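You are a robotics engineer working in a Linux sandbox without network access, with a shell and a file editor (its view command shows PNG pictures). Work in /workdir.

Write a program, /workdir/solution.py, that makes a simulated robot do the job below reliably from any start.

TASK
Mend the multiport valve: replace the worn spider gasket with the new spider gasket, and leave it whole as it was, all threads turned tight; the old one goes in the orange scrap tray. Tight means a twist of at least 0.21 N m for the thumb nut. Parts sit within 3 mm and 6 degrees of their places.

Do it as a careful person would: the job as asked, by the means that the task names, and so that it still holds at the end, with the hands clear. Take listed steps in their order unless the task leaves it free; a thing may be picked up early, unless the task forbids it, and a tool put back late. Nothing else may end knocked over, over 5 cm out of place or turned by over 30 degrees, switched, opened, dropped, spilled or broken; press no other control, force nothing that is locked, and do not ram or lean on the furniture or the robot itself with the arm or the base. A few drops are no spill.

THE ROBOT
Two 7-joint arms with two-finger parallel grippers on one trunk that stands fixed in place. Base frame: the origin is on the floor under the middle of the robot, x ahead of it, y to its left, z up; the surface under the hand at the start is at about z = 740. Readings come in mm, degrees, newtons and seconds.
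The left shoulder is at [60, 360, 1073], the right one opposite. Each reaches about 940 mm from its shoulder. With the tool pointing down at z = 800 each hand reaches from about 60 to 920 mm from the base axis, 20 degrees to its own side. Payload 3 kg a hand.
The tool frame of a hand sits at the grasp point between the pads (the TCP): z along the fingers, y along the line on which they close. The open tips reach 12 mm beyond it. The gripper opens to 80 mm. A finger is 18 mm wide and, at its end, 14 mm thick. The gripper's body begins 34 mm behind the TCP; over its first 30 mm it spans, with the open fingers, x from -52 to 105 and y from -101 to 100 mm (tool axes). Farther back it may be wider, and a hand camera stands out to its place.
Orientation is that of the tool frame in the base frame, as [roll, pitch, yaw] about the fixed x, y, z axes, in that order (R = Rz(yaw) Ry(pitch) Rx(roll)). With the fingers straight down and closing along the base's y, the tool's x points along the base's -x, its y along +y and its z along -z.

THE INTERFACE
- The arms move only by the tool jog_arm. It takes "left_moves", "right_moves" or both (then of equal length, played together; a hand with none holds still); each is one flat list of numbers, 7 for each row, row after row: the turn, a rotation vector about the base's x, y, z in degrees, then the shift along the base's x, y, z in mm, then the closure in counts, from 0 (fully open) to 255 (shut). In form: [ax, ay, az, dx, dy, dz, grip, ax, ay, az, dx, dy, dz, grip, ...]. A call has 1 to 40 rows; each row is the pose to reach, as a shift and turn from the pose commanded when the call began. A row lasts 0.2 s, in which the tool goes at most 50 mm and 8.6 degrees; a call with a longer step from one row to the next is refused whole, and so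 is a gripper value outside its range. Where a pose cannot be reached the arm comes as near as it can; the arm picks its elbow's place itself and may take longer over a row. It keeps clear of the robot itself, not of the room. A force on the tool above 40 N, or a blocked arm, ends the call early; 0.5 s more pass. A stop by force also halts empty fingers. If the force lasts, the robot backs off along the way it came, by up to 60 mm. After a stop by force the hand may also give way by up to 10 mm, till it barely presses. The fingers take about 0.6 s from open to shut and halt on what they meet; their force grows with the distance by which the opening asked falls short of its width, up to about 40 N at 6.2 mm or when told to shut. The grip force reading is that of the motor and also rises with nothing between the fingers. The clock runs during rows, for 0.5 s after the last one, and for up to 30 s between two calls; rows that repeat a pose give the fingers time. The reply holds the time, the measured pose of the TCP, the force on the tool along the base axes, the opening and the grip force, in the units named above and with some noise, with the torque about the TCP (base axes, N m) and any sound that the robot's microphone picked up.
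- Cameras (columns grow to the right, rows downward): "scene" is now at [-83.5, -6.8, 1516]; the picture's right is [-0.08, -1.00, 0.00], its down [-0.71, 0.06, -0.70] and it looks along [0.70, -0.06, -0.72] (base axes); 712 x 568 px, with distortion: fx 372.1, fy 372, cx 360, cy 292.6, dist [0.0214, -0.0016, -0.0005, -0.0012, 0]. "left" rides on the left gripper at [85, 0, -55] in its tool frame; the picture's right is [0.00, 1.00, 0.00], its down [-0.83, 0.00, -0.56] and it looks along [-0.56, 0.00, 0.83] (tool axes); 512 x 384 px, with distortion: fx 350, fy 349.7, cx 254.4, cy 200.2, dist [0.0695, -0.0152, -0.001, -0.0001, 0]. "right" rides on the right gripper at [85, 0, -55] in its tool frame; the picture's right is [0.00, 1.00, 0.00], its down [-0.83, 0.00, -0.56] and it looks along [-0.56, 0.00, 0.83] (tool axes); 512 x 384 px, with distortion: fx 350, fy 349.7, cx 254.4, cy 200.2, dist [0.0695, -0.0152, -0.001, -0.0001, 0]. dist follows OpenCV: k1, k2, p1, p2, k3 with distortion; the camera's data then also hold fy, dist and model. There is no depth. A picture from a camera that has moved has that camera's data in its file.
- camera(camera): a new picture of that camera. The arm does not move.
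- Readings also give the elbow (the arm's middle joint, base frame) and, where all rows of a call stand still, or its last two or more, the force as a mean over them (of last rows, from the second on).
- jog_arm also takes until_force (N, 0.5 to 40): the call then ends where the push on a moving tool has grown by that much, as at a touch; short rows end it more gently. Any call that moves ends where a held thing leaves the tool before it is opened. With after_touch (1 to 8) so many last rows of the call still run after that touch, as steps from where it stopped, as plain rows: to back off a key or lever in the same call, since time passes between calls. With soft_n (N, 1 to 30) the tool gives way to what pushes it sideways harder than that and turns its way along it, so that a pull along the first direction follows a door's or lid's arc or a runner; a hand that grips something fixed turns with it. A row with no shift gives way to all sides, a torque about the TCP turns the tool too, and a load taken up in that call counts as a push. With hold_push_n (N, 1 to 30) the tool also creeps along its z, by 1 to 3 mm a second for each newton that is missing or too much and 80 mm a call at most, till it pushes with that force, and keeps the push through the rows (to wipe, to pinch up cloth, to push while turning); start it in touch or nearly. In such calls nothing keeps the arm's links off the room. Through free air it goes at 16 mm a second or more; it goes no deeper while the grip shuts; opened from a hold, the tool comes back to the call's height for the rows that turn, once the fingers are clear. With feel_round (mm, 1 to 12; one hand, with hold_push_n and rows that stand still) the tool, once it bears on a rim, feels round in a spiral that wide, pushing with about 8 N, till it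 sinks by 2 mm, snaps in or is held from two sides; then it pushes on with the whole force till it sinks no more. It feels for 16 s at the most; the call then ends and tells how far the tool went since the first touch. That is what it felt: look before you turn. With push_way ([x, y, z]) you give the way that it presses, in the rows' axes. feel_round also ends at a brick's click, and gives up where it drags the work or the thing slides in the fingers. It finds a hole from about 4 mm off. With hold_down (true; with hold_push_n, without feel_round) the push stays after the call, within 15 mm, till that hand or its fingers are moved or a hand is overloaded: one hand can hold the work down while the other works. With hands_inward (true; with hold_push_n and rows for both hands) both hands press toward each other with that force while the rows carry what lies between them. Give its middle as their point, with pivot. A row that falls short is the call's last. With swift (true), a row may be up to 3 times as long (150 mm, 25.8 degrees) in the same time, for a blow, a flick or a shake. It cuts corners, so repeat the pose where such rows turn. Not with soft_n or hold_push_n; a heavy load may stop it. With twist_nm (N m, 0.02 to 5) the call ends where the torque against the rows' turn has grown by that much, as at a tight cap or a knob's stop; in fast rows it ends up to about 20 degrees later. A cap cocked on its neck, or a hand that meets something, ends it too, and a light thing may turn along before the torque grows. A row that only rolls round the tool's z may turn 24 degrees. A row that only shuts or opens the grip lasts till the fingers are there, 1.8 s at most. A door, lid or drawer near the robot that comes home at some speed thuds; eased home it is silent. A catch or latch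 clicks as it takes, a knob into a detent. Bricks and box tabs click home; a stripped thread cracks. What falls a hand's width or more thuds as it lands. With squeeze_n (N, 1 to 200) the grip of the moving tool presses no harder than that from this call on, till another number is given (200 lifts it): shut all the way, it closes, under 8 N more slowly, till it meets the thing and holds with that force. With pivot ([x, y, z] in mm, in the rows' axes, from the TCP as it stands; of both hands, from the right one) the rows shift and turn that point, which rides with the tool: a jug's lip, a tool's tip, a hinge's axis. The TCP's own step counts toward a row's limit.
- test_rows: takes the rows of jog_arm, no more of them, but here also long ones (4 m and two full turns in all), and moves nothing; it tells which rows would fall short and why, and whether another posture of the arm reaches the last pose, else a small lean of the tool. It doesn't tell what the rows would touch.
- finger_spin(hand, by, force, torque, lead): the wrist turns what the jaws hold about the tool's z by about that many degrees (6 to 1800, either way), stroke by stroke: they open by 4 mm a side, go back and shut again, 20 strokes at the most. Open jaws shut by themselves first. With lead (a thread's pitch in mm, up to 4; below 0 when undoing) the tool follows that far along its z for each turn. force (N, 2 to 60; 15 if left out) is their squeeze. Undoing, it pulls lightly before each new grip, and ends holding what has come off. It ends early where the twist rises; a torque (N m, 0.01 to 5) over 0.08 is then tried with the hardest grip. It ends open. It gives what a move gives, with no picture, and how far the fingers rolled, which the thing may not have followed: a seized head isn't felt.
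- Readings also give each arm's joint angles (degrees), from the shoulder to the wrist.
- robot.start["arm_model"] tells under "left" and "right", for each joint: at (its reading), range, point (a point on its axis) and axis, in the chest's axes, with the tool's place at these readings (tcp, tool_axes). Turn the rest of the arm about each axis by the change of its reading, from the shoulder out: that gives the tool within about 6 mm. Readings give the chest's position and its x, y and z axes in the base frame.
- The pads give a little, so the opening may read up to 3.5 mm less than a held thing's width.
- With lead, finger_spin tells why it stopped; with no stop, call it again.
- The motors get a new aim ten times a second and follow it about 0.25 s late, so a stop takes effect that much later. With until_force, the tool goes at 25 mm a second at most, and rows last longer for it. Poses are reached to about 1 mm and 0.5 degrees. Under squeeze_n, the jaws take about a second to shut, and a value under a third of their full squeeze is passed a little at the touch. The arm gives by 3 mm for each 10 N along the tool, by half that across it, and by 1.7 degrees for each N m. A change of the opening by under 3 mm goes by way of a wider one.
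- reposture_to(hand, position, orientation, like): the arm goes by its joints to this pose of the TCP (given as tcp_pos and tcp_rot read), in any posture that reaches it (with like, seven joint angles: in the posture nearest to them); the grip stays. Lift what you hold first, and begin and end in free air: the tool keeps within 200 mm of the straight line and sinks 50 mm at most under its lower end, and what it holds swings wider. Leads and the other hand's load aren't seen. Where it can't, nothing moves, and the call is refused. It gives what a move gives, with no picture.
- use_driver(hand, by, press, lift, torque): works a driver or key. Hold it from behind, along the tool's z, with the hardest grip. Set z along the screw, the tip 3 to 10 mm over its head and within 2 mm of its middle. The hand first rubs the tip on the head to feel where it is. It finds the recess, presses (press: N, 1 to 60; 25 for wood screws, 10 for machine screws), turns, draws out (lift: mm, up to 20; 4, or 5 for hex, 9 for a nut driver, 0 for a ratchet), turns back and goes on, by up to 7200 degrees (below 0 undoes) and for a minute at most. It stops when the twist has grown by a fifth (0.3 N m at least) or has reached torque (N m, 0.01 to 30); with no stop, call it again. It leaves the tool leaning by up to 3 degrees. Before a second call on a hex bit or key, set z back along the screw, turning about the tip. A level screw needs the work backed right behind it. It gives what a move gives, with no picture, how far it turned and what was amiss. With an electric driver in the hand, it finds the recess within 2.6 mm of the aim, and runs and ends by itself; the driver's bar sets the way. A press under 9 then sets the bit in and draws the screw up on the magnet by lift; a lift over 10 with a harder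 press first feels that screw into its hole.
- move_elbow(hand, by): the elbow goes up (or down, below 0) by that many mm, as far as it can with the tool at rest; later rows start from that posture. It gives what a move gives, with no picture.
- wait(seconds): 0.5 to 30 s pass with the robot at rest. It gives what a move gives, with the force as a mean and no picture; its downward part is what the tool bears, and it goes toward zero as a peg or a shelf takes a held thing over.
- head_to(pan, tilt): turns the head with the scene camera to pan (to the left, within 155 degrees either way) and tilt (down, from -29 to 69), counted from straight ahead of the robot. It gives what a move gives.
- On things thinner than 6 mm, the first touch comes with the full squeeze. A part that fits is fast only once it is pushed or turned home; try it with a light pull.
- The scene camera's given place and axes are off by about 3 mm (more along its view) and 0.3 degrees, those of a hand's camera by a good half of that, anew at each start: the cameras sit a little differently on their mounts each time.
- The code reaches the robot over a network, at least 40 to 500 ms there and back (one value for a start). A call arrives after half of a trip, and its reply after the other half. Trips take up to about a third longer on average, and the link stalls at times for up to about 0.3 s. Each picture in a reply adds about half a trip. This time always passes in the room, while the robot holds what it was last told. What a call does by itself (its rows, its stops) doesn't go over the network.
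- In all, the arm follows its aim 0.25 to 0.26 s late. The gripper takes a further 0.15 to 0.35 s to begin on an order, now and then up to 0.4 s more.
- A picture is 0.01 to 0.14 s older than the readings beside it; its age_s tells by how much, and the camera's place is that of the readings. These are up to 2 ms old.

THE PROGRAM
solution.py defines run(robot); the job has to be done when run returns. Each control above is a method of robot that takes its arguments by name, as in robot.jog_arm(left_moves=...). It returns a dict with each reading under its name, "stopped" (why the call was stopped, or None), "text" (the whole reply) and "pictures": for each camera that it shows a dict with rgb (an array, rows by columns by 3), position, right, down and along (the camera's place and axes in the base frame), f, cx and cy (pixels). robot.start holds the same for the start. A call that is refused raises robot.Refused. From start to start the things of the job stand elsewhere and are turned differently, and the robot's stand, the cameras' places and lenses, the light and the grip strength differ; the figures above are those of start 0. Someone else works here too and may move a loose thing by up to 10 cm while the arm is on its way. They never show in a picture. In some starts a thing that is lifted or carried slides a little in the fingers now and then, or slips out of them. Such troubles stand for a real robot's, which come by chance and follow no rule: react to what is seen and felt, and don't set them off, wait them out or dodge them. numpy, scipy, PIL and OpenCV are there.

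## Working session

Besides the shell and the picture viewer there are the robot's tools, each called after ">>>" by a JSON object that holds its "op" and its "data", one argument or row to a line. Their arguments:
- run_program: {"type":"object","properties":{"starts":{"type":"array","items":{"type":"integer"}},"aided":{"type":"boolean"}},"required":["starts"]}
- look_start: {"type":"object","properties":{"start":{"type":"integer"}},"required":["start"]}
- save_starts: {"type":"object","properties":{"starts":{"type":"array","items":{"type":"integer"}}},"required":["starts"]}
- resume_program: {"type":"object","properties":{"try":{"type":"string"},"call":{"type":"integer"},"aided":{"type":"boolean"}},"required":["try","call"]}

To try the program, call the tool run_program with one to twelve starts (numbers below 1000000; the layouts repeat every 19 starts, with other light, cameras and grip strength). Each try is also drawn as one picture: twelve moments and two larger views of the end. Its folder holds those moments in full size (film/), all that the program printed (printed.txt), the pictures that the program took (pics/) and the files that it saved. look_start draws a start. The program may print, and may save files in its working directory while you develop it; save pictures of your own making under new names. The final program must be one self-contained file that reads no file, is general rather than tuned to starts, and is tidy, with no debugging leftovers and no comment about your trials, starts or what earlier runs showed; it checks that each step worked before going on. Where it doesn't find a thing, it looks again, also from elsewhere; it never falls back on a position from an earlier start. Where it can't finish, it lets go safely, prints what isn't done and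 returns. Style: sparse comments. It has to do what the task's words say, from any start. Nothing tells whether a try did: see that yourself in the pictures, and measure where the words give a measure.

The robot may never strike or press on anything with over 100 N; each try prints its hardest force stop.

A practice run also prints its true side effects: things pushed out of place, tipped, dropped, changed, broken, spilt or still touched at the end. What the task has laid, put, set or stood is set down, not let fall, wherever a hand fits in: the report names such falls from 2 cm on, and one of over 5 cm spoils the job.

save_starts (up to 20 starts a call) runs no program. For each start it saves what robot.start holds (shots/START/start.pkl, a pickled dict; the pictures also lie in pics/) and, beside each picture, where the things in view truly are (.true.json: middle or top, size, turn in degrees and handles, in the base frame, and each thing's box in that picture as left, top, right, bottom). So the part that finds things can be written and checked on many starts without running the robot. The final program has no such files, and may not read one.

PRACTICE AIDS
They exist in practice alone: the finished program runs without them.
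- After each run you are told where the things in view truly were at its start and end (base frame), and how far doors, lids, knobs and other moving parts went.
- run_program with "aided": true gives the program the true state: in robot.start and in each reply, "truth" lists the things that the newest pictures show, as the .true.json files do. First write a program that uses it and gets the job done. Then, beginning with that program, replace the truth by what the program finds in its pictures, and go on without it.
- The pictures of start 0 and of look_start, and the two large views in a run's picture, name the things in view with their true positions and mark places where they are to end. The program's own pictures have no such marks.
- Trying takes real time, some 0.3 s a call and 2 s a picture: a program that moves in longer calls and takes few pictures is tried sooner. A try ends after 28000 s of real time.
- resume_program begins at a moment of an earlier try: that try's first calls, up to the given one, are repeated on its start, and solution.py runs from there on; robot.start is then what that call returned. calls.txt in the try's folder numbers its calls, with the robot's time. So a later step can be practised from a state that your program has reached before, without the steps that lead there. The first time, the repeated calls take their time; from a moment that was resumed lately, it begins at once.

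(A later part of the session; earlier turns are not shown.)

>>> {"op": "run_program", "data": {
  "starts": [707,708,709,710,713,711],
  "aided": true
}}

```text
start 707: the program ran to its end; ended at 738 s after 237 calls; force stops 0; side effects: none; picture: runs/047_start707/film.png
truly, at the start (base frame, mm): new spider gasket middle [814.0, -385.0, 763.0], turned -103.0 degrees; valve cover middle [796.0, -110.0, 851.0], turned -90.0 degrees; valve handle middle [744.0, -110.0, 887.0], turned -90.0 degrees; thumb nut middle [872.0, -110.0, 853.0], turned -90.0 degrees; thumb nut middle [727.0, -35.0, 853.0], turned -90.0 degrees; thumb nut middle [727.0, -186.0, 853.0], turned -90.0 degrees; scrap top [800.0, 290.0, 744.0], turned -90.0 degrees; orange scrap tray middle [800.0, 290.0, 752.0], turned -90.0 degrees
truly, at the end (base frame, mm): new spider gasket middle [814.0, -385.0, 763.0], turned -103.0 degrees; valve rotor middle [780.0, -111.0, 849.0], turned -90.0 degrees; coil spring middle [780.0, -111.0, 831.0], turned -90.0 degrees; valve cover middle [728.0, -624.0, 763.0], turned 25.0 degrees; valve handle middle [670.0, -342.0, 752.0], turned 0.0 degrees; thumb nut middle [693.0, -785.0, 757.0], turned -124.0 degrees; thumb nut middle [810.0, 129.0, 757.0], turned 170.0 degrees; thumb nut middle [740.0, -530.0, 757.0], turned 76.0 degrees; scrap top [800.0, 290.0, 744.0], turned -90.0 degrees
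RECOVERED cover 0 37
RECOVERED cover 1 37

start 708: the program ran to its end; ended at 695 s after 212 calls; force stops 0; side effects: none; picture: runs/047_start708/film.png
truly, at the start (base frame, mm): new spider gasket middle [797.0, -276.0, 763.0], turned -82.0 degrees; valve cover middle [797.0, 40.0, 851.0], turned -90.0 degrees; valve handle middle [744.0, 40.0, 887.0], turned -90.0 degrees; thumb nut middle [872.0, 40.0, 853.0], turned -90.0 degrees; thumb nut middle [727.0, 115.0, 853.0], turned -90.0 degrees; thumb nut middle [727.0, -36.0, 853.0], turned -90.0 degrees; scrap top [800.0, 440.0, 744.0], turned -90.0 degrees
truly, at the end (base frame, mm): new spider gasket middle [797.0, -276.0, 763.0], turned -82.0 degrees; valve rotor middle [780.0, 40.0, 849.0], turned -90.0 degrees; valve cover middle [797.0, 40.0, 851.0], turned -90.0 degrees; valve handle middle [711.0, 721.0, 752.0], turned -91.0 degrees; thumb nut middle [727.0, 115.0, 853.0], turned -90.0 degrees; thumb nut middle [727.0, -36.0, 853.0], turned -90.0 degrees; scrap top [800.0, 440.0, 744.0], turned -90.0 degrees
Trouble: the thumb nut 1 has slipped out.
Trouble: the hands cannot get at the thumb nut 1.
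LOST -1 the thumb nut 1 is not found

start 709: the program crashed; ended at 598 s after 178 calls; force stops 0; side effects: mv lid is still touched; picture: runs/047_start709/film.png
truly, at the start (base frame, mm): new spider gasket middle [837.0, -289.0, 763.0], turned -104.0 degrees; valve cover middle [697.0, 40.0, 851.0], turned -90.0 degrees; valve handle middle [644.0, 40.0, 887.0], turned -90.0 degrees; thumb nut middle [772.0, 40.0, 853.0], turned -90.0 degrees; thumb nut middle [627.0, 115.0, 853.0], turned -90.0 degrees; thumb nut middle [627.0, -36.0, 853.0], turned -90.0 degrees; scrap top [700.0, 440.0, 744.0], turned -90.0 degrees
truly, at the end (base frame, mm): new spider gasket middle [837.0, -289.0, 763.0], turned -104.0 degrees; valve rotor middle [680.0, 40.0, 849.0], turned -90.0 degrees; coil spring middle [680.0, 40.0, 831.0], turned -90.0 degrees; valve cover middle [700.0, 664.0, 843.0], turned 165.0 degrees; valve handle middle [754.0, 190.0, 752.0], turned -91.0 degrees; thumb nut middle [770.0, 240.0, 757.0], turned 46.0 degrees; thumb nut middle [719.0, 300.0, 757.0], turned 140.0 degrees; thumb nut middle [649.0, -142.0, 757.0], turned 135.0 degrees; scrap top [699.0, 461.0, 744.0], turned -97.0 degrees; orange scrap tray middle [699.0, 461.0, 752.0], turned -97.0 degrees
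RECOVERED cover 0 42
Traceback (most recent call last):
  File "solution.py", line 1921, in run
    run10(robot,job)
    ~~~~~^^^^^^^^^^^
  File "solution.py", line 1910, in run10
    try: flip(part)
         ~~~~^^^^^^
  File "solution.py", line 1904, in flip
    arm.go(path[3][:3,3],step=4,until_force=2.5); arm.set_jaws(0,job.PINCH); arm.go(*arm.aim(path[3]),step=3,until_force=10)
    ~~~~~~^^^^^^^^^^^^^^^^^^^^^^^^^^^^^^^^^^^^^^
  File "solution.py", line 821, in go
    return self.play(self.leg([], p, yaw, lean, jaws, step, turn, rest), **options)
           ~~~~~~~~~^^^^^^^^^^^^^^^^^^^^^^^^^^^^^^^^^^^^^^^^^^^^^^^^^^^^^^^^^^^^^^^
  File "solution.py", line 794, in play
    self.reply = self.robot.jog_arm(**self.encode(rows[i:i + 40]), **options)
                 ~~~~~~~~~~~~~~~~~~^^^^^^^^^^^^^^^^^^^^^^^^^^^^^^^^^^^^^^^^^^
  File "solution.py", line 1746, in call
    try: rep=f(**kw)
             ~^^^^^^
Refused: row 1 steps farther than a row can; nothing moved

start 710: the program ran to its end; ended at 783 s after 223 calls; force stops 0; side effects: none; picture: runs/047_start710/film.png
truly, at the start (base frame, mm): new spider gasket middle [688.0, -323.0, 763.0], turned -115.0 degrees; valve cover middle [747.0, 40.0, 851.0], turned -90.0 degrees; valve handle middle [694.0, 40.0, 887.0], turned -90.0 degrees; thumb nut middle [822.0, 40.0, 853.0], turned -90.0 degrees; thumb nut middle [677.0, 115.0, 853.0], turned -90.0 degrees; thumb nut middle [677.0, -36.0, 853.0], turned -90.0 degrees; scrap top [750.0, 440.0, 744.0], turned -90.0 degrees; gasket board middle [688.0, -322.0, 750.0], turned -115.0 degrees; orange scrap tray middle [750.0, 440.0, 752.0], turned -90.0 degrees; leaflet middle [991.0, -67.0, 873.0], turned -101.0 degrees
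truly, at the end (base frame, mm): new spider gasket middle [688.0, -323.0, 763.0], turned -115.0 degrees; valve rotor middle [730.0, 38.0, 849.0], turned -90.0 degrees; coil spring middle [730.0, 39.0, 831.0], turned -90.0 degrees; valve cover middle [689.0, 244.0, 763.0], turned 175.0 degrees; valve handle middle [658.0, 712.0, 752.0], turned -91.0 degrees; thumb nut middle [830.0, 278.0, 757.0], turned 47.0 degrees; thumb nut middle [659.0, -131.0, 757.0], turned -133.0 degrees; thumb nut middle [729.0, -152.0, 757.0], turned 136.0 degrees; scrap top [749.0, 458.0, 744.0], turned -96.0 degrees
RECOVERED cover 0 38
RECOVERED cover 1 26

start 713: the program ran to its end; ended at 837 s after 291 calls; force stops 0; side effects: none; picture: runs/047_start713/film.png
truly, at the start (base frame, mm): new spider gasket middle [744.0, -554.0, 763.0], turned -77.0 degrees; valve cover middle [696.0, -110.0, 851.0], turned -90.0 degrees; valve handle middle [644.0, -110.0, 887.0], turned -90.0 degrees; thumb nut middle [772.0, -110.0, 853.0], turned -90.0 degrees; thumb nut middle [627.0, -35.0, 853.0], turned -90.0 degrees; thumb nut middle [627.0, -185.0, 853.0], turned -90.0 degrees; scrap top [700.0, 290.0, 744.0], turned -90.0 degrees; orange scrap tray middle [700.0, 290.0, 752.0], turned -90.0 degrees
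truly, at the end (base frame, mm): new spider gasket middle [725.0, -558.0, 763.0], turned -69.0 degrees; valve rotor middle [680.0, -110.0, 849.0], turned -90.0 degrees; coil spring middle [680.0, -110.0, 831.0], turned -90.0 degrees; valve cover middle [834.0, -402.0, 763.0], turned -135.0 degrees; valve handle middle [645.0, -701.0, 752.0], turned -90.0 degrees; thumb nut middle [755.0, -293.0, 753.0], turned 110.0 degrees; thumb nut middle [649.0, 71.0, 757.0], turned 136.0 degrees; thumb nut middle [613.0, -351.0, 754.0], turned 158.0 degrees; scrap top [700.0, 290.0, 744.0], turned -90.0 degrees
RECOVERED cover 0 82
RECOVERED cover 1 66

start 711: the program ran to its end; ended at 800 s after 261 calls; force stops 0; side effects: none; picture: runs/047_start711/film.png
truly, at the start (base frame, mm): new spider gasket middle [737.0, -301.0, 763.0], turned -76.0 degrees; valve cover middle [696.0, -10.0, 851.0], turned -90.0 degrees; valve handle middle [644.0, -10.0, 887.0], turned -90.0 degrees; thumb nut middle [772.0, -10.0, 853.0], turned -90.0 degrees; thumb nut middle [627.0, 65.0, 853.0], turned -90.0 degrees; thumb nut middle [627.0, -86.0, 853.0], turned -90.0 degrees; scrap top [700.0, 390.0, 744.0], turned -90.0 degrees; orange scrap tray middle [700.0, 390.0, 752.0], turned -90.0 degrees; gasket board middle [736.0, -301.0, 750.0], turned -76.0 degrees
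truly, at the end (base frame, mm): new spider gasket middle [737.0, -301.0, 763.0], turned -76.0 degrees; valve rotor middle [680.0, -10.0, 849.0], turned -90.0 degrees; coil spring middle [680.0, -10.0, 831.0], turned -90.0 degrees; valve cover middle [799.0, -498.0, 763.0], turned -65.0 degrees; valve handle middle [785.0, -716.0, 752.0], turned -93.0 degrees; thumb nut middle [629.0, -182.0, 757.0], turned -163.0 degrees; thumb nut middle [639.0, 171.0, 757.0], turned 141.0 degrees; thumb nut middle [648.0, -440.0, 757.0], turned 77.0 degrees; scrap top [700.0, 390.0, 744.0], turned -90.0 degrees
Trouble: the handle has slipped out.
RECOVERED cover 0 41
RECOVERED cover 1 41
```

```bash
cd /workdir; dev/build.sh final; wc -l solution.py; awk 'length>120' solution.py | head; python -m pyflakes solution.py 2>&1 | head; cat dev/build.sh; grep -n "#" solution.py | head -50
```

```text
1734 solution.py
1734 solution.py
python3.13: No module named pyflakes
#!/bin/bash
cd /workdir
if [ "$1" = final ]; then cat src/*.py > solution.py; else cat src/*.py dev/proxy.py dev/tail.py $1 > solution.py; fi
python3 -m py_compile solution.py && wc -l solution.py
18:# ---------------------------------------------------------------- geometry
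108:# ---------------------------------------------------------------- outlines
232:# ---------------------------------------------------------------- pictures
316:        # The cue picks the edge; the plain colour step places it without bias.
407:# ---------------------------------------------------------------- the parts' shapes
466:# ---------------------------------------------------------------- the loose things
680:# ---------------------------------------------------------------- arms
861:# ---------------------------------------------------------------- the bench
1099:# ---------------------------------------------------------------- places and grips
1318:# ---------------------------------------------------------------- handling
1627:# ---------------------------------------------------------------- the job
```

```bash
cd /workdir; cp solution.py old/solution_048.py; tail -5 solution.py; tail -20 runs/047_start709/log.txt | cut -c1-220
```

```text
        print(f"Stopped: {impasse}. Not done: {', '.join(undone)}.")
    try:
        job.persist(4, job.clear_away)
    except Impasse:
        print('Not done: the hands are not clear.')
         ~~~~^^^^^^
  File "solution.py", line 1904, in flip
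    arm.go(path[3][:3,3],step=4,until_force=2.5); arm.set_jaws(0,job.PINCH); arm.go(*arm.aim(path[3]),step=3,until_force=10)
    ~~~~~~^^^^^^^^^^^^^^^^^^^^^^^^^^^^^^^^^^^^^^
  File "solution.py", line 821, in go
    return self.play(self.leg([], p, yaw, lean, jaws, step, turn, rest), **options)
           ~~~~~~~~~^^^^^^^^^^^^^^^^^^^^^^^^^^^^^^^^^^^^^^^^^^^^^^^^^^^^^^^^^^^^^^^
  File "solution.py", line 794, in play
    self.reply = self.robot.jog_arm(**self.encode(rows[i:i + 40]), **options)
                 ~~~~~~~~~~~~~~~~~~^^^^^^^^^^^^^^^^^^^^^^^^^^^^^^^^^^^^^^^^^^
  File "solution.py", line 1746, in call
    try: rep=f(**kw)
             ~^^^^^^
           ~~~~~~~~~~~~^^
Refused: row 1 steps farther than a row can; nothing moved
```

```bash
cd /workdir; sed -n 680,1100p solution.py
```

```text
# ---------------------------------------------------------------- arms

HAND = np.array([(x, y, -34.5) for x in (-20, 0, 20) for y in np.linspace(-101, 101, 19)]
                + [(x, y, z) for x in (-32, 32) for y in np.linspace(-101, 101, 19) for z in (-60, -78, -96)]
                + [(x, y, z) for x, z in ((-53, -43), (-37, -43), (70, -47), (88, -47), (106, -47))
                   for y in (-14, 0, 14)]
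                + [polar(46, a, z) for a in range(0, 360, 30) for z in range(-200, -99, 25)])
WRIST = np.array([polar(r, a, z) for r, z in ((35, -66), (70, -60), (100, -40)) for a in range(0, 360, 20)])


def fingers(jaws):
    return np.array([(x, s * (jaws / 2 + y), z) for x in (-9, 9) for s in (-1, 1)
                     for y, z in ((0, 12), (14, 12), (16, -8), (30, -28))])


class Mishap(Exception):
    """A step has not worked."""


class Impasse(Exception):
    """Trying again would not help."""


class Arm:
    """One arm. It keeps the commanded place, yaw and lean; the yaw is not wrapped.

    bound is how far it may go to its side: beyond the table's end there may be a wall.
    """

    def __init__(self, robot, side):
        self.robot, self.side = robot, side
        self.sign = 1 if side == 'left' else -1
        self.shoulder = np.array([60.0, 360.0 * self.sign, 1073.0])
        self.mount, self.bound = np.zeros(6), np.inf
        self.reply = robot.start
        self.jaws, self.squeeze, self.load = 80.0, 200, None
        self.eye = inv(self.tool) @ camera_pose(robot.start['pictures'][side])
        self.home, self.posture = self.tool, self.reading('joint angles')
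        self.sync()

    def reading(self, name):
        return np.array(self.reply[f'{self.side}_{name}'], float)

    @property
    def tool(self):
        T = pose_at(self.reading('tcp_pos'))
        T[:3, :3] = Rotation.from_euler('xyz', self.reading('tcp_rot'), degrees=True).as_matrix()
        return T

    @property
    def opening(self):
        return float(self.reading('grip_width'))

    @property
    def is_wound_up(self):
        return abs(self.reading('joint angles')[0]) > 90

    @property
    def bulk(self):
        """Points on the hand and on its load, in the tool frame."""
        if self.load is None:
            return np.vstack([HAND, fingers(80), fingers(20)])
        return np.vstack([HAND, fingers(self.load.width), apply(inv(self.load.grip), self.load.hull)])

    def bearing(self, p):
        return np.degrees(np.arctan2(p[1] - self.shoulder[1], p[0] - self.shoulder[0]))

    def yaw_range(self, p):
        """The yaws that the wrist allows with the fingers down."""
        return self.bearing(p) + np.array([-195.0, 103.0] if self.sign > 0 else [-103.0, 195.0])

    def wrist(self, T):
        d = T[:3, 3] - self.shoulder
        return T[:3, 3] - 207 * T[:3, 2] - 88 * unit(d - d @ T[:3, 2] * T[:3, 2])

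    def body(self, T):
        """Points on the hand and under the wrist at a tool pose."""
        return np.vstack([apply(T, HAND), self.wrist(T) + WRIST])

    def spare(self, T):
        """How much reach is left at a tool pose."""
        aside = max((apply(T, HAND)[:, 1] * self.sign).max(), apply(T, -207 * UP)[1] * self.sign + 105)
        return min(716 - np.linalg.norm(self.wrist(T) - self.shoulder), self.bound - aside)

    def aim(self, T):
        """A tool pose as place, yaw and lean."""
        middle = self.yaw_range(T[:3, 3]).mean()
        return T[:3, 3].copy(), middle + wrap(yaw_of(T) - middle), lean_of(T)

    def ease(self, T):
        """How far a tool pose is inside the arm's reach and the wrist's range, and how unhandy it is."""
        p, yaw, lean = self.aim(T)
        low, high = self.yaw_range(p)
        handy = self.bearing(p) - (180 * self.sign if lean < -15 else 0)
        spare = self.spare(T)
        return min(spare - 1.5, yaw - low, high - yaw), abs(yaw - handy) / 15 + 2 * max(0, 12 - spare)

    def sync(self):
        self.p, yaw, self.lean = self.aim(self.tool)
        near = self.bearing(self.p) + self.sign * self.reading('joint angles')[6]
        self.yaw, self.turn = near + wrap(yaw - near), self.tool[:3, :3]

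    def encode(self, rows):
        numbers, last = [], np.zeros(3)
        for p, yaw, lean, jaws in rows:
            v = Rotation.from_matrix(tool_at(0, yaw, lean)[:3, :3] @ self.turn.T).as_rotvec(degrees=True)
            other = v * (1 - 360 / max(np.linalg.norm(v), 1e-6))
            last = min(v, other, key=lambda u: np.linalg.norm(u - last))
            numbers += [*last, *(p - self.p), np.clip(255 * (1 - jaws / 80), 0, 255)]
        return {f'{self.side}_moves': [float(x) for x in numbers]}

    def play(self, rows, **options):
        """Runs rows of (place, yaw, lean, jaws); tells whether they ran without a stop."""
        for i in range(0, len(rows), 40):
            self.reply = self.robot.jog_arm(**self.encode(rows[i:i + 40]), **options)
            p, self.yaw, self.lean, self.jaws = rows[i:i + 40][-1]
            self.p, self.turn = np.array(p, float), tool_at(0, self.yaw, self.lean)[:3, :3]
            stopped = bool(self.reply['stopped'])
            if stopped or 'out of reach' in self.reply['text'] or 'hold_push_n' in options:
                self.sync()
            if self.load and self.opening < 3:
                raise Mishap(f'the {self.unload().name} has slipped out')
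            if stopped:
                return False
        return True

    def unload(self):
        part, self.load = self.load, None
        part.pose = self.tool @ inv(part.grip)
        return part

    def leg(self, rows, p=None, yaw=None, lean=None, jaws=None, step=45.0, turn=8.0, rest=0):
        """rows, followed by a straight leg and some rows at rest."""
        start = rows[-1] if rows else (self.p, self.yaw, self.lean, self.jaws)
        end = [old if new is None else new for old, new in zip(start, (p, yaw, lean, jaws))]
        shift, swing, tip = np.asarray(end[0], float) - start[0], end[1] - start[1], end[2] - start[2]
        n = max(1, int(np.ceil(max(np.linalg.norm(shift) / step, np.hypot(swing, tip) / turn) - 1e-6)))
        return rows + [(start[0] + shift * f, start[1] + swing * f, start[2] + tip * f, end[3])
                       for f in [(i + 1) / n for i in range(n)] + [1.0] * rest]

    def go(self, p=None, yaw=None, lean=None, jaws=None, step=45.0, turn=8.0, rest=0, **options):
        return self.play(self.leg([], p, yaw, lean, jaws, step, turn, rest), **options)

    def rises(self, top, **options):
        """Goes up to a point; tells whether the hand has really got there."""
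        return self.go(top, **options) and self.tool[2, 3] > top[2] - 3

    def set_jaws(self, jaws, squeeze=200):
        options = {} if squeeze == self.squeeze else {'squeeze_n': squeeze}
        self.squeeze = squeeze
        self.play(self.leg(self.leg([]), jaws=min(jaws, 80)), **options)

    def unwind(self):
        position, orientation = self.reading('tcp_pos').tolist(), self.reading('tcp_rot').tolist()
        self.reply = self.robot.reposture_to(hand=self.side, position=position, orientation=orientation,
                                             like=self.posture.tolist())
        self.sync()

    def reaches(self, way):
        rows = []
        for point in way:
            rows = self.leg(rows, point[:3], *point[3:], step=200, turn=30)
        return 'fall short' not in self.robot.test_rows(**self.encode(rows))['text']

    def settle(self, T):
        """Corrects the measured pose of the tool to T."""
        for _ in range(2):
            miss = inv(T) @ self.tool
            self.sync()
            if np.linalg.norm(miss[:3, 3]) < 0.7 and max(tilt_of(miss), abs(yaw_of(miss))) < 0.45:
                return
            self.go(*self.aim(T), step=15, rest=1)

    def snap(self):
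        picture = self.robot.camera(camera=self.side)['pictures'][self.side]
        return View(picture, self.mount, camera_pose(picture) @ inv(self.eye), self.opening)

    def viewpoint(self, target, distance, yaw, lean=0.0):
        return tool_at(target - apply(tool_at(0, yaw, lean) @ self.eye, UP * distance), yaw, lean)


# ---------------------------------------------------------------- the bench

class Bench:
    """What stands where, and how to look and move among it."""

    def __init__(self, robot):
        self.robot = robot
        self.left, self.right = Arm(robot, 'left'), Arm(robot, 'right')
        self.out = None
        self.scene_mount = np.zeros(6)
        self.valve, self.table = None, 740.0
        self.places = self.brink = self.room = None
        self.fixtures, self.things = np.array([(0, 0, 5000, self.table + 200)]), []

    def posts(self, but=None, wander=0.0):
        """All that may be in the way, the table first; what is loose is widened by wander."""
        held = (self.left.load, self.right.load, but)
        return np.vstack([self.fixtures] + [placed(t.posts, t.pose) + (0, 0, 0 if t.fitted else wander, 0)
                                            for t in self.things if t not in held])

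    def bring_out(self, arm):
        if self.out not in (None, arm):
            self.withdraw(self.out)
        self.out = arm

    def withdraw(self, arm):
        self.out = arm
        self.travel(arm, tool_at((310, 540 * arm.sign, 1020)), None if arm.load else 80)
        self.out = None

    def route(self, arm, T):
        """Waypoints up, across and down to a tool pose, over all that is in between. A load is kept low."""
        start, end = np.array([*arm.p, arm.yaw, arm.lean]), np.hstack(arm.aim(T))
        if flat(end - start) < 15 and flat((end - start)[3:]) < 12:
            return np.array([start, [*start[:2], max(start[2], end[2]), *start[3:]], end])
        way = [start, end]
        if abs(end[3] - start[3]) > 40 and min(start[4], end[4]) < -15:
            inner = (start + end)[:2] / 2 - arm.shoulder[:2]
            inner = arm.shoulder[:2] + inner * min(1, 700 / flat(inner))
            way[1:1] = [np.array([*inner, 0, yaw, 0]) for yaw in (start[3], end[3])]
        way = np.vstack([np.linspace(a, b, 20, endpoint=False) for a, b in zip(way, way[1:])] + [end])
        posts, bulk, needed = self.posts(wander=100), arm.bulk, []
        for x, y, _, yaw, lean in way:
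            points = apply(tool_at((x, y, 0), yaw, lean), bulk)
            needed.append((posts[:, 3] - points[:, 2:])[beside(points, posts) < 20].max())
        if arm.load:
            needed = np.ceil(maximum_filter1d(needed, 3) / 5) * 5 + 18
            way[:, 2] = np.minimum(np.maximum.accumulate(needed.clip(start[2])),
                                   np.maximum.accumulate(needed.clip(end[2])[::-1])[::-1])
        else:
            way[:, 2] = np.linspace(*np.maximum((start[2], end[2]), max(needed) + 15), len(way))
        bends = np.r_[True, np.abs(np.diff(way, 2, axis=0)).max(1) > 1e-6, True]
        return np.vstack([start, way[bends], end])

    def travel(self, arm, T, jaws=None):
        self.bring_out(arm)
        if arm.is_wound_up and not arm.load:
            self.follow_route(arm, arm.home)
            arm.unwind()
        self.follow_route(arm, T, jaws)

    def follow_route(self, arm, T, jaws=None):
        way, rows = self.route(arm, T), []
        for i, (last, point) in enumerate(zip(way, way[1:])):
            if np.abs(point - last).max() > 1e-6:
                rows = arm.leg(rows, point[:3], *point[3:], step=30 if arm.load else 45, rest=1)
            if i == 0 and jaws not in (None, arm.jaws):
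                rows = arm.leg(rows or arm.leg([]), jaws=jaws)
        if not arm.play(arm.leg(rows)):
            raise Mishap(f'the {arm.side} hand has met something on its way')

    def scene(self, pan, tilt):
        self.robot.head_to(pan=pan, tilt=tilt)
        return View(self.robot.camera(camera='scene')['pictures']['scene'], self.scene_mount)

    def look(self, arm, target, distance=230, turn=0.0, leans=(0, 12, 24)):
        """A hand picture of a point, from the nearest clear place that the arm reaches, or None."""
        for more in (0, 40, 80, 130):
            for lean in leans:
                T = arm.viewpoint(target, distance + more, arm.bearing(target) + turn, lean)
                if arm.spare(T) > 3 and clearance(apply(T, arm.bulk), self.posts()) > 20:
                    self.travel(arm, T, None if arm.load else 80)
                    return arm.snap()
        return None

    def is_other(self, thing, pose):
        others = [t for t in self.things if type(t) is type(thing) and t is not thing]
        return any(np.linalg.norm(t.middle(t.pose) - t.middle(pose)) < 24 for t in others)

    def spot(self, view, thing, guess):
        """The upright thing's pose in a view, as near to guess as may be, or None."""
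        x, y, z = guess[:3, 3]
        for level in (z, self.table) if z > self.table + 2 else (self.table,):
            guesses = turned(pose_at((x, y, level)), range(0, thing.symmetry, 6))
            found = search(view, thing.outline, guesses, 130, count=4)
            found = [fit([view], thing.outline, pose, thing.slack) for pose, _ in found]
            found = [pose for pose, share in found if share > thing.sure and not self.is_other(thing, pose)]
            if found:
                return min(found, key=lambda pose: apart(pose, guess))
        return None

    def glimpses(self, view, thing, level, count):
        """Where the scene camera may show the thing."""
        guesses = turned(pose_at((750, 0, level)), range(0, thing.symmetry, 9))
        found = search(view, thing.outline, guesses, 650, 2.5, count)
        return [pose for pose, _ in found if not self.is_other(thing, pose)]

    def leads(self, thing, level):
        """Places to look for a thing, the likeliest first."""
        last = thing.pose
        yield last
        yield from (pose_at(polar(170, angle)) @ last for angle in (0, 180, 60, 120, 240, 300))
        for pan, tilt in ((0, 48), (25, 48), (-25, 48)):
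            if self.out:
                self.withdraw(self.out)
            yield from self.glimpses(self.scene(pan, tilt), thing, level, 3)

    def locate(self, arm, thing, leads):
        """Finds a thing that stands upright; gives the view that shows it."""
        for guess in leads:
            for _ in range(3):
                view = self.look(arm, apply(guess, (0, 0, 15)))
                pose = view and self.spot(view, thing, guess)
                if pose is None:
                    break
                if apart(pose, guess) < 35:
                    thing.pose = pose
                    return view
                guess = pose
        raise Mishap(f'the {thing.name} is not seen where it was')

    def nearest(self, part, p):
        """The arms in the order in which they suit a place."""
        return sorted((self.left, self.right), key=lambda arm: flat(p - arm.shoulder) - 150 * (arm is part.arm))

    def find(self, part):
        """Finds a part however it lies, from a view straight down and one aslant."""
        for guess in self.leads(part, self.table):
            floor = np.append(guess[:2, 3], self.table)
            arm, posts = self.nearest(part, floor)[0], self.posts(but=part)
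            turn = 0 if flat(floor - arm.shoulder) < 620 else 180
            view = self.look(arm, floor, 380, turn, (-30, -40))
            top = min(posts[beside(floor[None], posts)[0] < 200, 3].max(), self.table + 140)
            found = sorted(sightings(view, part, floor, top), key=lambda match: -match[1]) if view else []
            found = [pose for pose, share in found if share > 0.4 and not self.is_other(part, pose)][:6]
            for turn in (0, -70, 70, 140) if found else ():
                aslant = self.look(arm, part.middle(found[0]), 210, -arm.sign * turn)
                fits = [fit_freely([view, aslant], part, pose) for pose in found] if aslant else []
                pose, share = max(fits, key=lambda match: match[1], default=(None, 0))
                if share > part.plain and not self.is_other(part, pose):
                    part.pose = pose
                    return
        raise Impasse(f'the {part.name} is not found')

    def tour(self, arm, pose, stops):
        """Pictures of the valve from several sides."""
        views = [self.look(arm, apply(pose, (0, 0, height)), distance, -arm.sign * turn)
                 for height, distance, turn in stops]
        return [view for view in views if view]

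    def calibrate(self, arm, views, pose, slack):
        """Fits the valve and the place of the hand's camera together."""
        pose, share = fit(views, VALVE, pose, slack, mounts=[arm.mount]) if views else (pose, 0)
        if share < 0.55:
            raise Mishap('the valve is not seen clearly')
        return pose

    def touch(self, arm, p):
        """The height of the top near p, felt with the shut fingers."""
        self.travel(arm, tool_at(p + UP * 22, arm.bearing(p)), 0)
        if arm.go(p + UP * 4, step=1, until_force=4):
            raise Mishap('the fingers feel nothing where they should')
        height = arm.p[2] - 12
        arm.go(p + UP * 25)
        return height

    def survey(self):
        """Finds the valve and what stands round it; gives the arm that is nearer and the scene."""
        for arm in (self.left, self.right):
            self.withdraw(arm)
        guesses = turned(pose_at((750, 0, self.table)), range(0, 360, 8))
        for pan, tilt in ((0, 48), (25, 48), (-25, 48), (0, 60)):
            scene = self.scene(pan, tilt)
            [(rough, score)] = search(scene, VALVE, guesses, 650, 3)
            if score > 0.4:
                break
        else:
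            raise Mishap('the valve is not found')
        guesses = turned(pose_at(rough[:3, 3] + (200, 0, 0)), range(-40, 41, 4))
        [(leaflet, score)] = search(scene, LEAFLET, guesses, 300, 4)
        leaflet, _ = fit([scene], LEAFLET, leaflet, (8, 8, 0.5, 0.01, 0.01, 5), reaches=(5, 3, 2.5))
        standing = placed(LEAFLET_POSTS if score > 0.35 else [], leaflet)
        self.fixtures = np.vstack([(0, 0, 5000, self.table), standing, placed([(0, 0, 120, 165)], rough)])

        near, far = (self.left, self.right) if rough[1, 3] > 0 else (self.right, self.left)
        views = self.tour(near, rough, [(110, 280, -40)])
        if not views:
            raise Mishap('the valve is out of reach')
        [(pose, _)] = search(views[0], VALVE, turned(rough, range(-12, 13, 3)), 50)
        pose, _ = fit(views, VALVE, pose, (5, 5, 10, 0.01, 0.01, 3))
        views += self.tour(near, pose, [(150, 150, turn) for turn in (-90, 180, 90, 0)])
        pose = self.calibrate(near, views, pose, (5, 5, 8, 0.01, 0.01, 3))
        pose[2, 3] = self.touch(near, apply(pose, polar(STUD_CIRCLE, 125 * near.sign, NUT_TOP))) - NUT_TOP
        pose = self.calibrate(near, views, pose, (5, 5, 0.1, 0.01, 0.01, 3))
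        self.calibrate(far, self.tour(far, pose, [(110, 240, -35), (110, 300, 0), (110, 240, 35)]), pose, (0.01,) * 6)

        self.valve, self.table = pose, pose[2, 3]
        shift = pose[:3, 3] - rough[:3, 3]
        self.scene_mount[:3] += scene.given[:3, :3].T @ shift
        self.fixtures = np.vstack([(0, 0, 5000, self.table), placed(standing, pose_at(shift)),
                                   placed(BODY_POSTS, pose)])
        self.chart(scene)
        return near, scene

    def chart(self, scene, half=900, cell=5):
        """Notes the bare places on the table, the room round each and how far it is from the edge."""
        centre, ticks = self.valve[:3, 3], np.arange(-half, half + 1, cell)
        warm, seen = scene.overhead('warm', centre, half, cell)
        red, _ = scene.overhead('red', centre, half, cell)
        x, y = np.meshgrid(ticks, ticks)
        ring = seen & (np.abs(np.hypot(x, y) - 150) < 8) & (x < 0)
        bare = seen & (warm > 0.5 * np.median(warm[ring])) & (red < np.median(red[ring]) + 0.15)
        _, patches = cv2.connectedComponents(bare.astype(np.uint8))
        wood = np.isin(patches, patches[ring & bare])
        for arm in (self.left, self.right):
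            end = np.median((arm.sign * y * wood).max(0)[wood.any(0)])
            wood &= arm.sign * y <= end
            arm.bound = arm.sign * centre[1] + end + 30
        top = np.argwhere(wood)[:, ::-1].astype(np.int32)
        top = cv2.fillConvexPoly(np.zeros(bare.shape, np.uint8), cv2.convexHull(top), 1)
        room = cv2.distanceTransform(bare & cv2.erode(top, np.ones((13, 13))), cv2.DIST_L2, 5) * cell
        roomy = (room > 25) & (x % 10 == 0) & (y % 10 == 0)
        self.places = np.dstack([x, y, 0 * x])[roomy] + centre
        self.room, self.brink = (RegularGridInterpolator((ticks + centre[0], ticks + centre[1]), grid.T.astype(float),
                                                         bounds_error=False, fill_value=0)
                                 for grid in (room, cv2.distanceTransform(top, cv2.DIST_L2, 5) * cell))


# ---------------------------------------------------------------- places and grips
```

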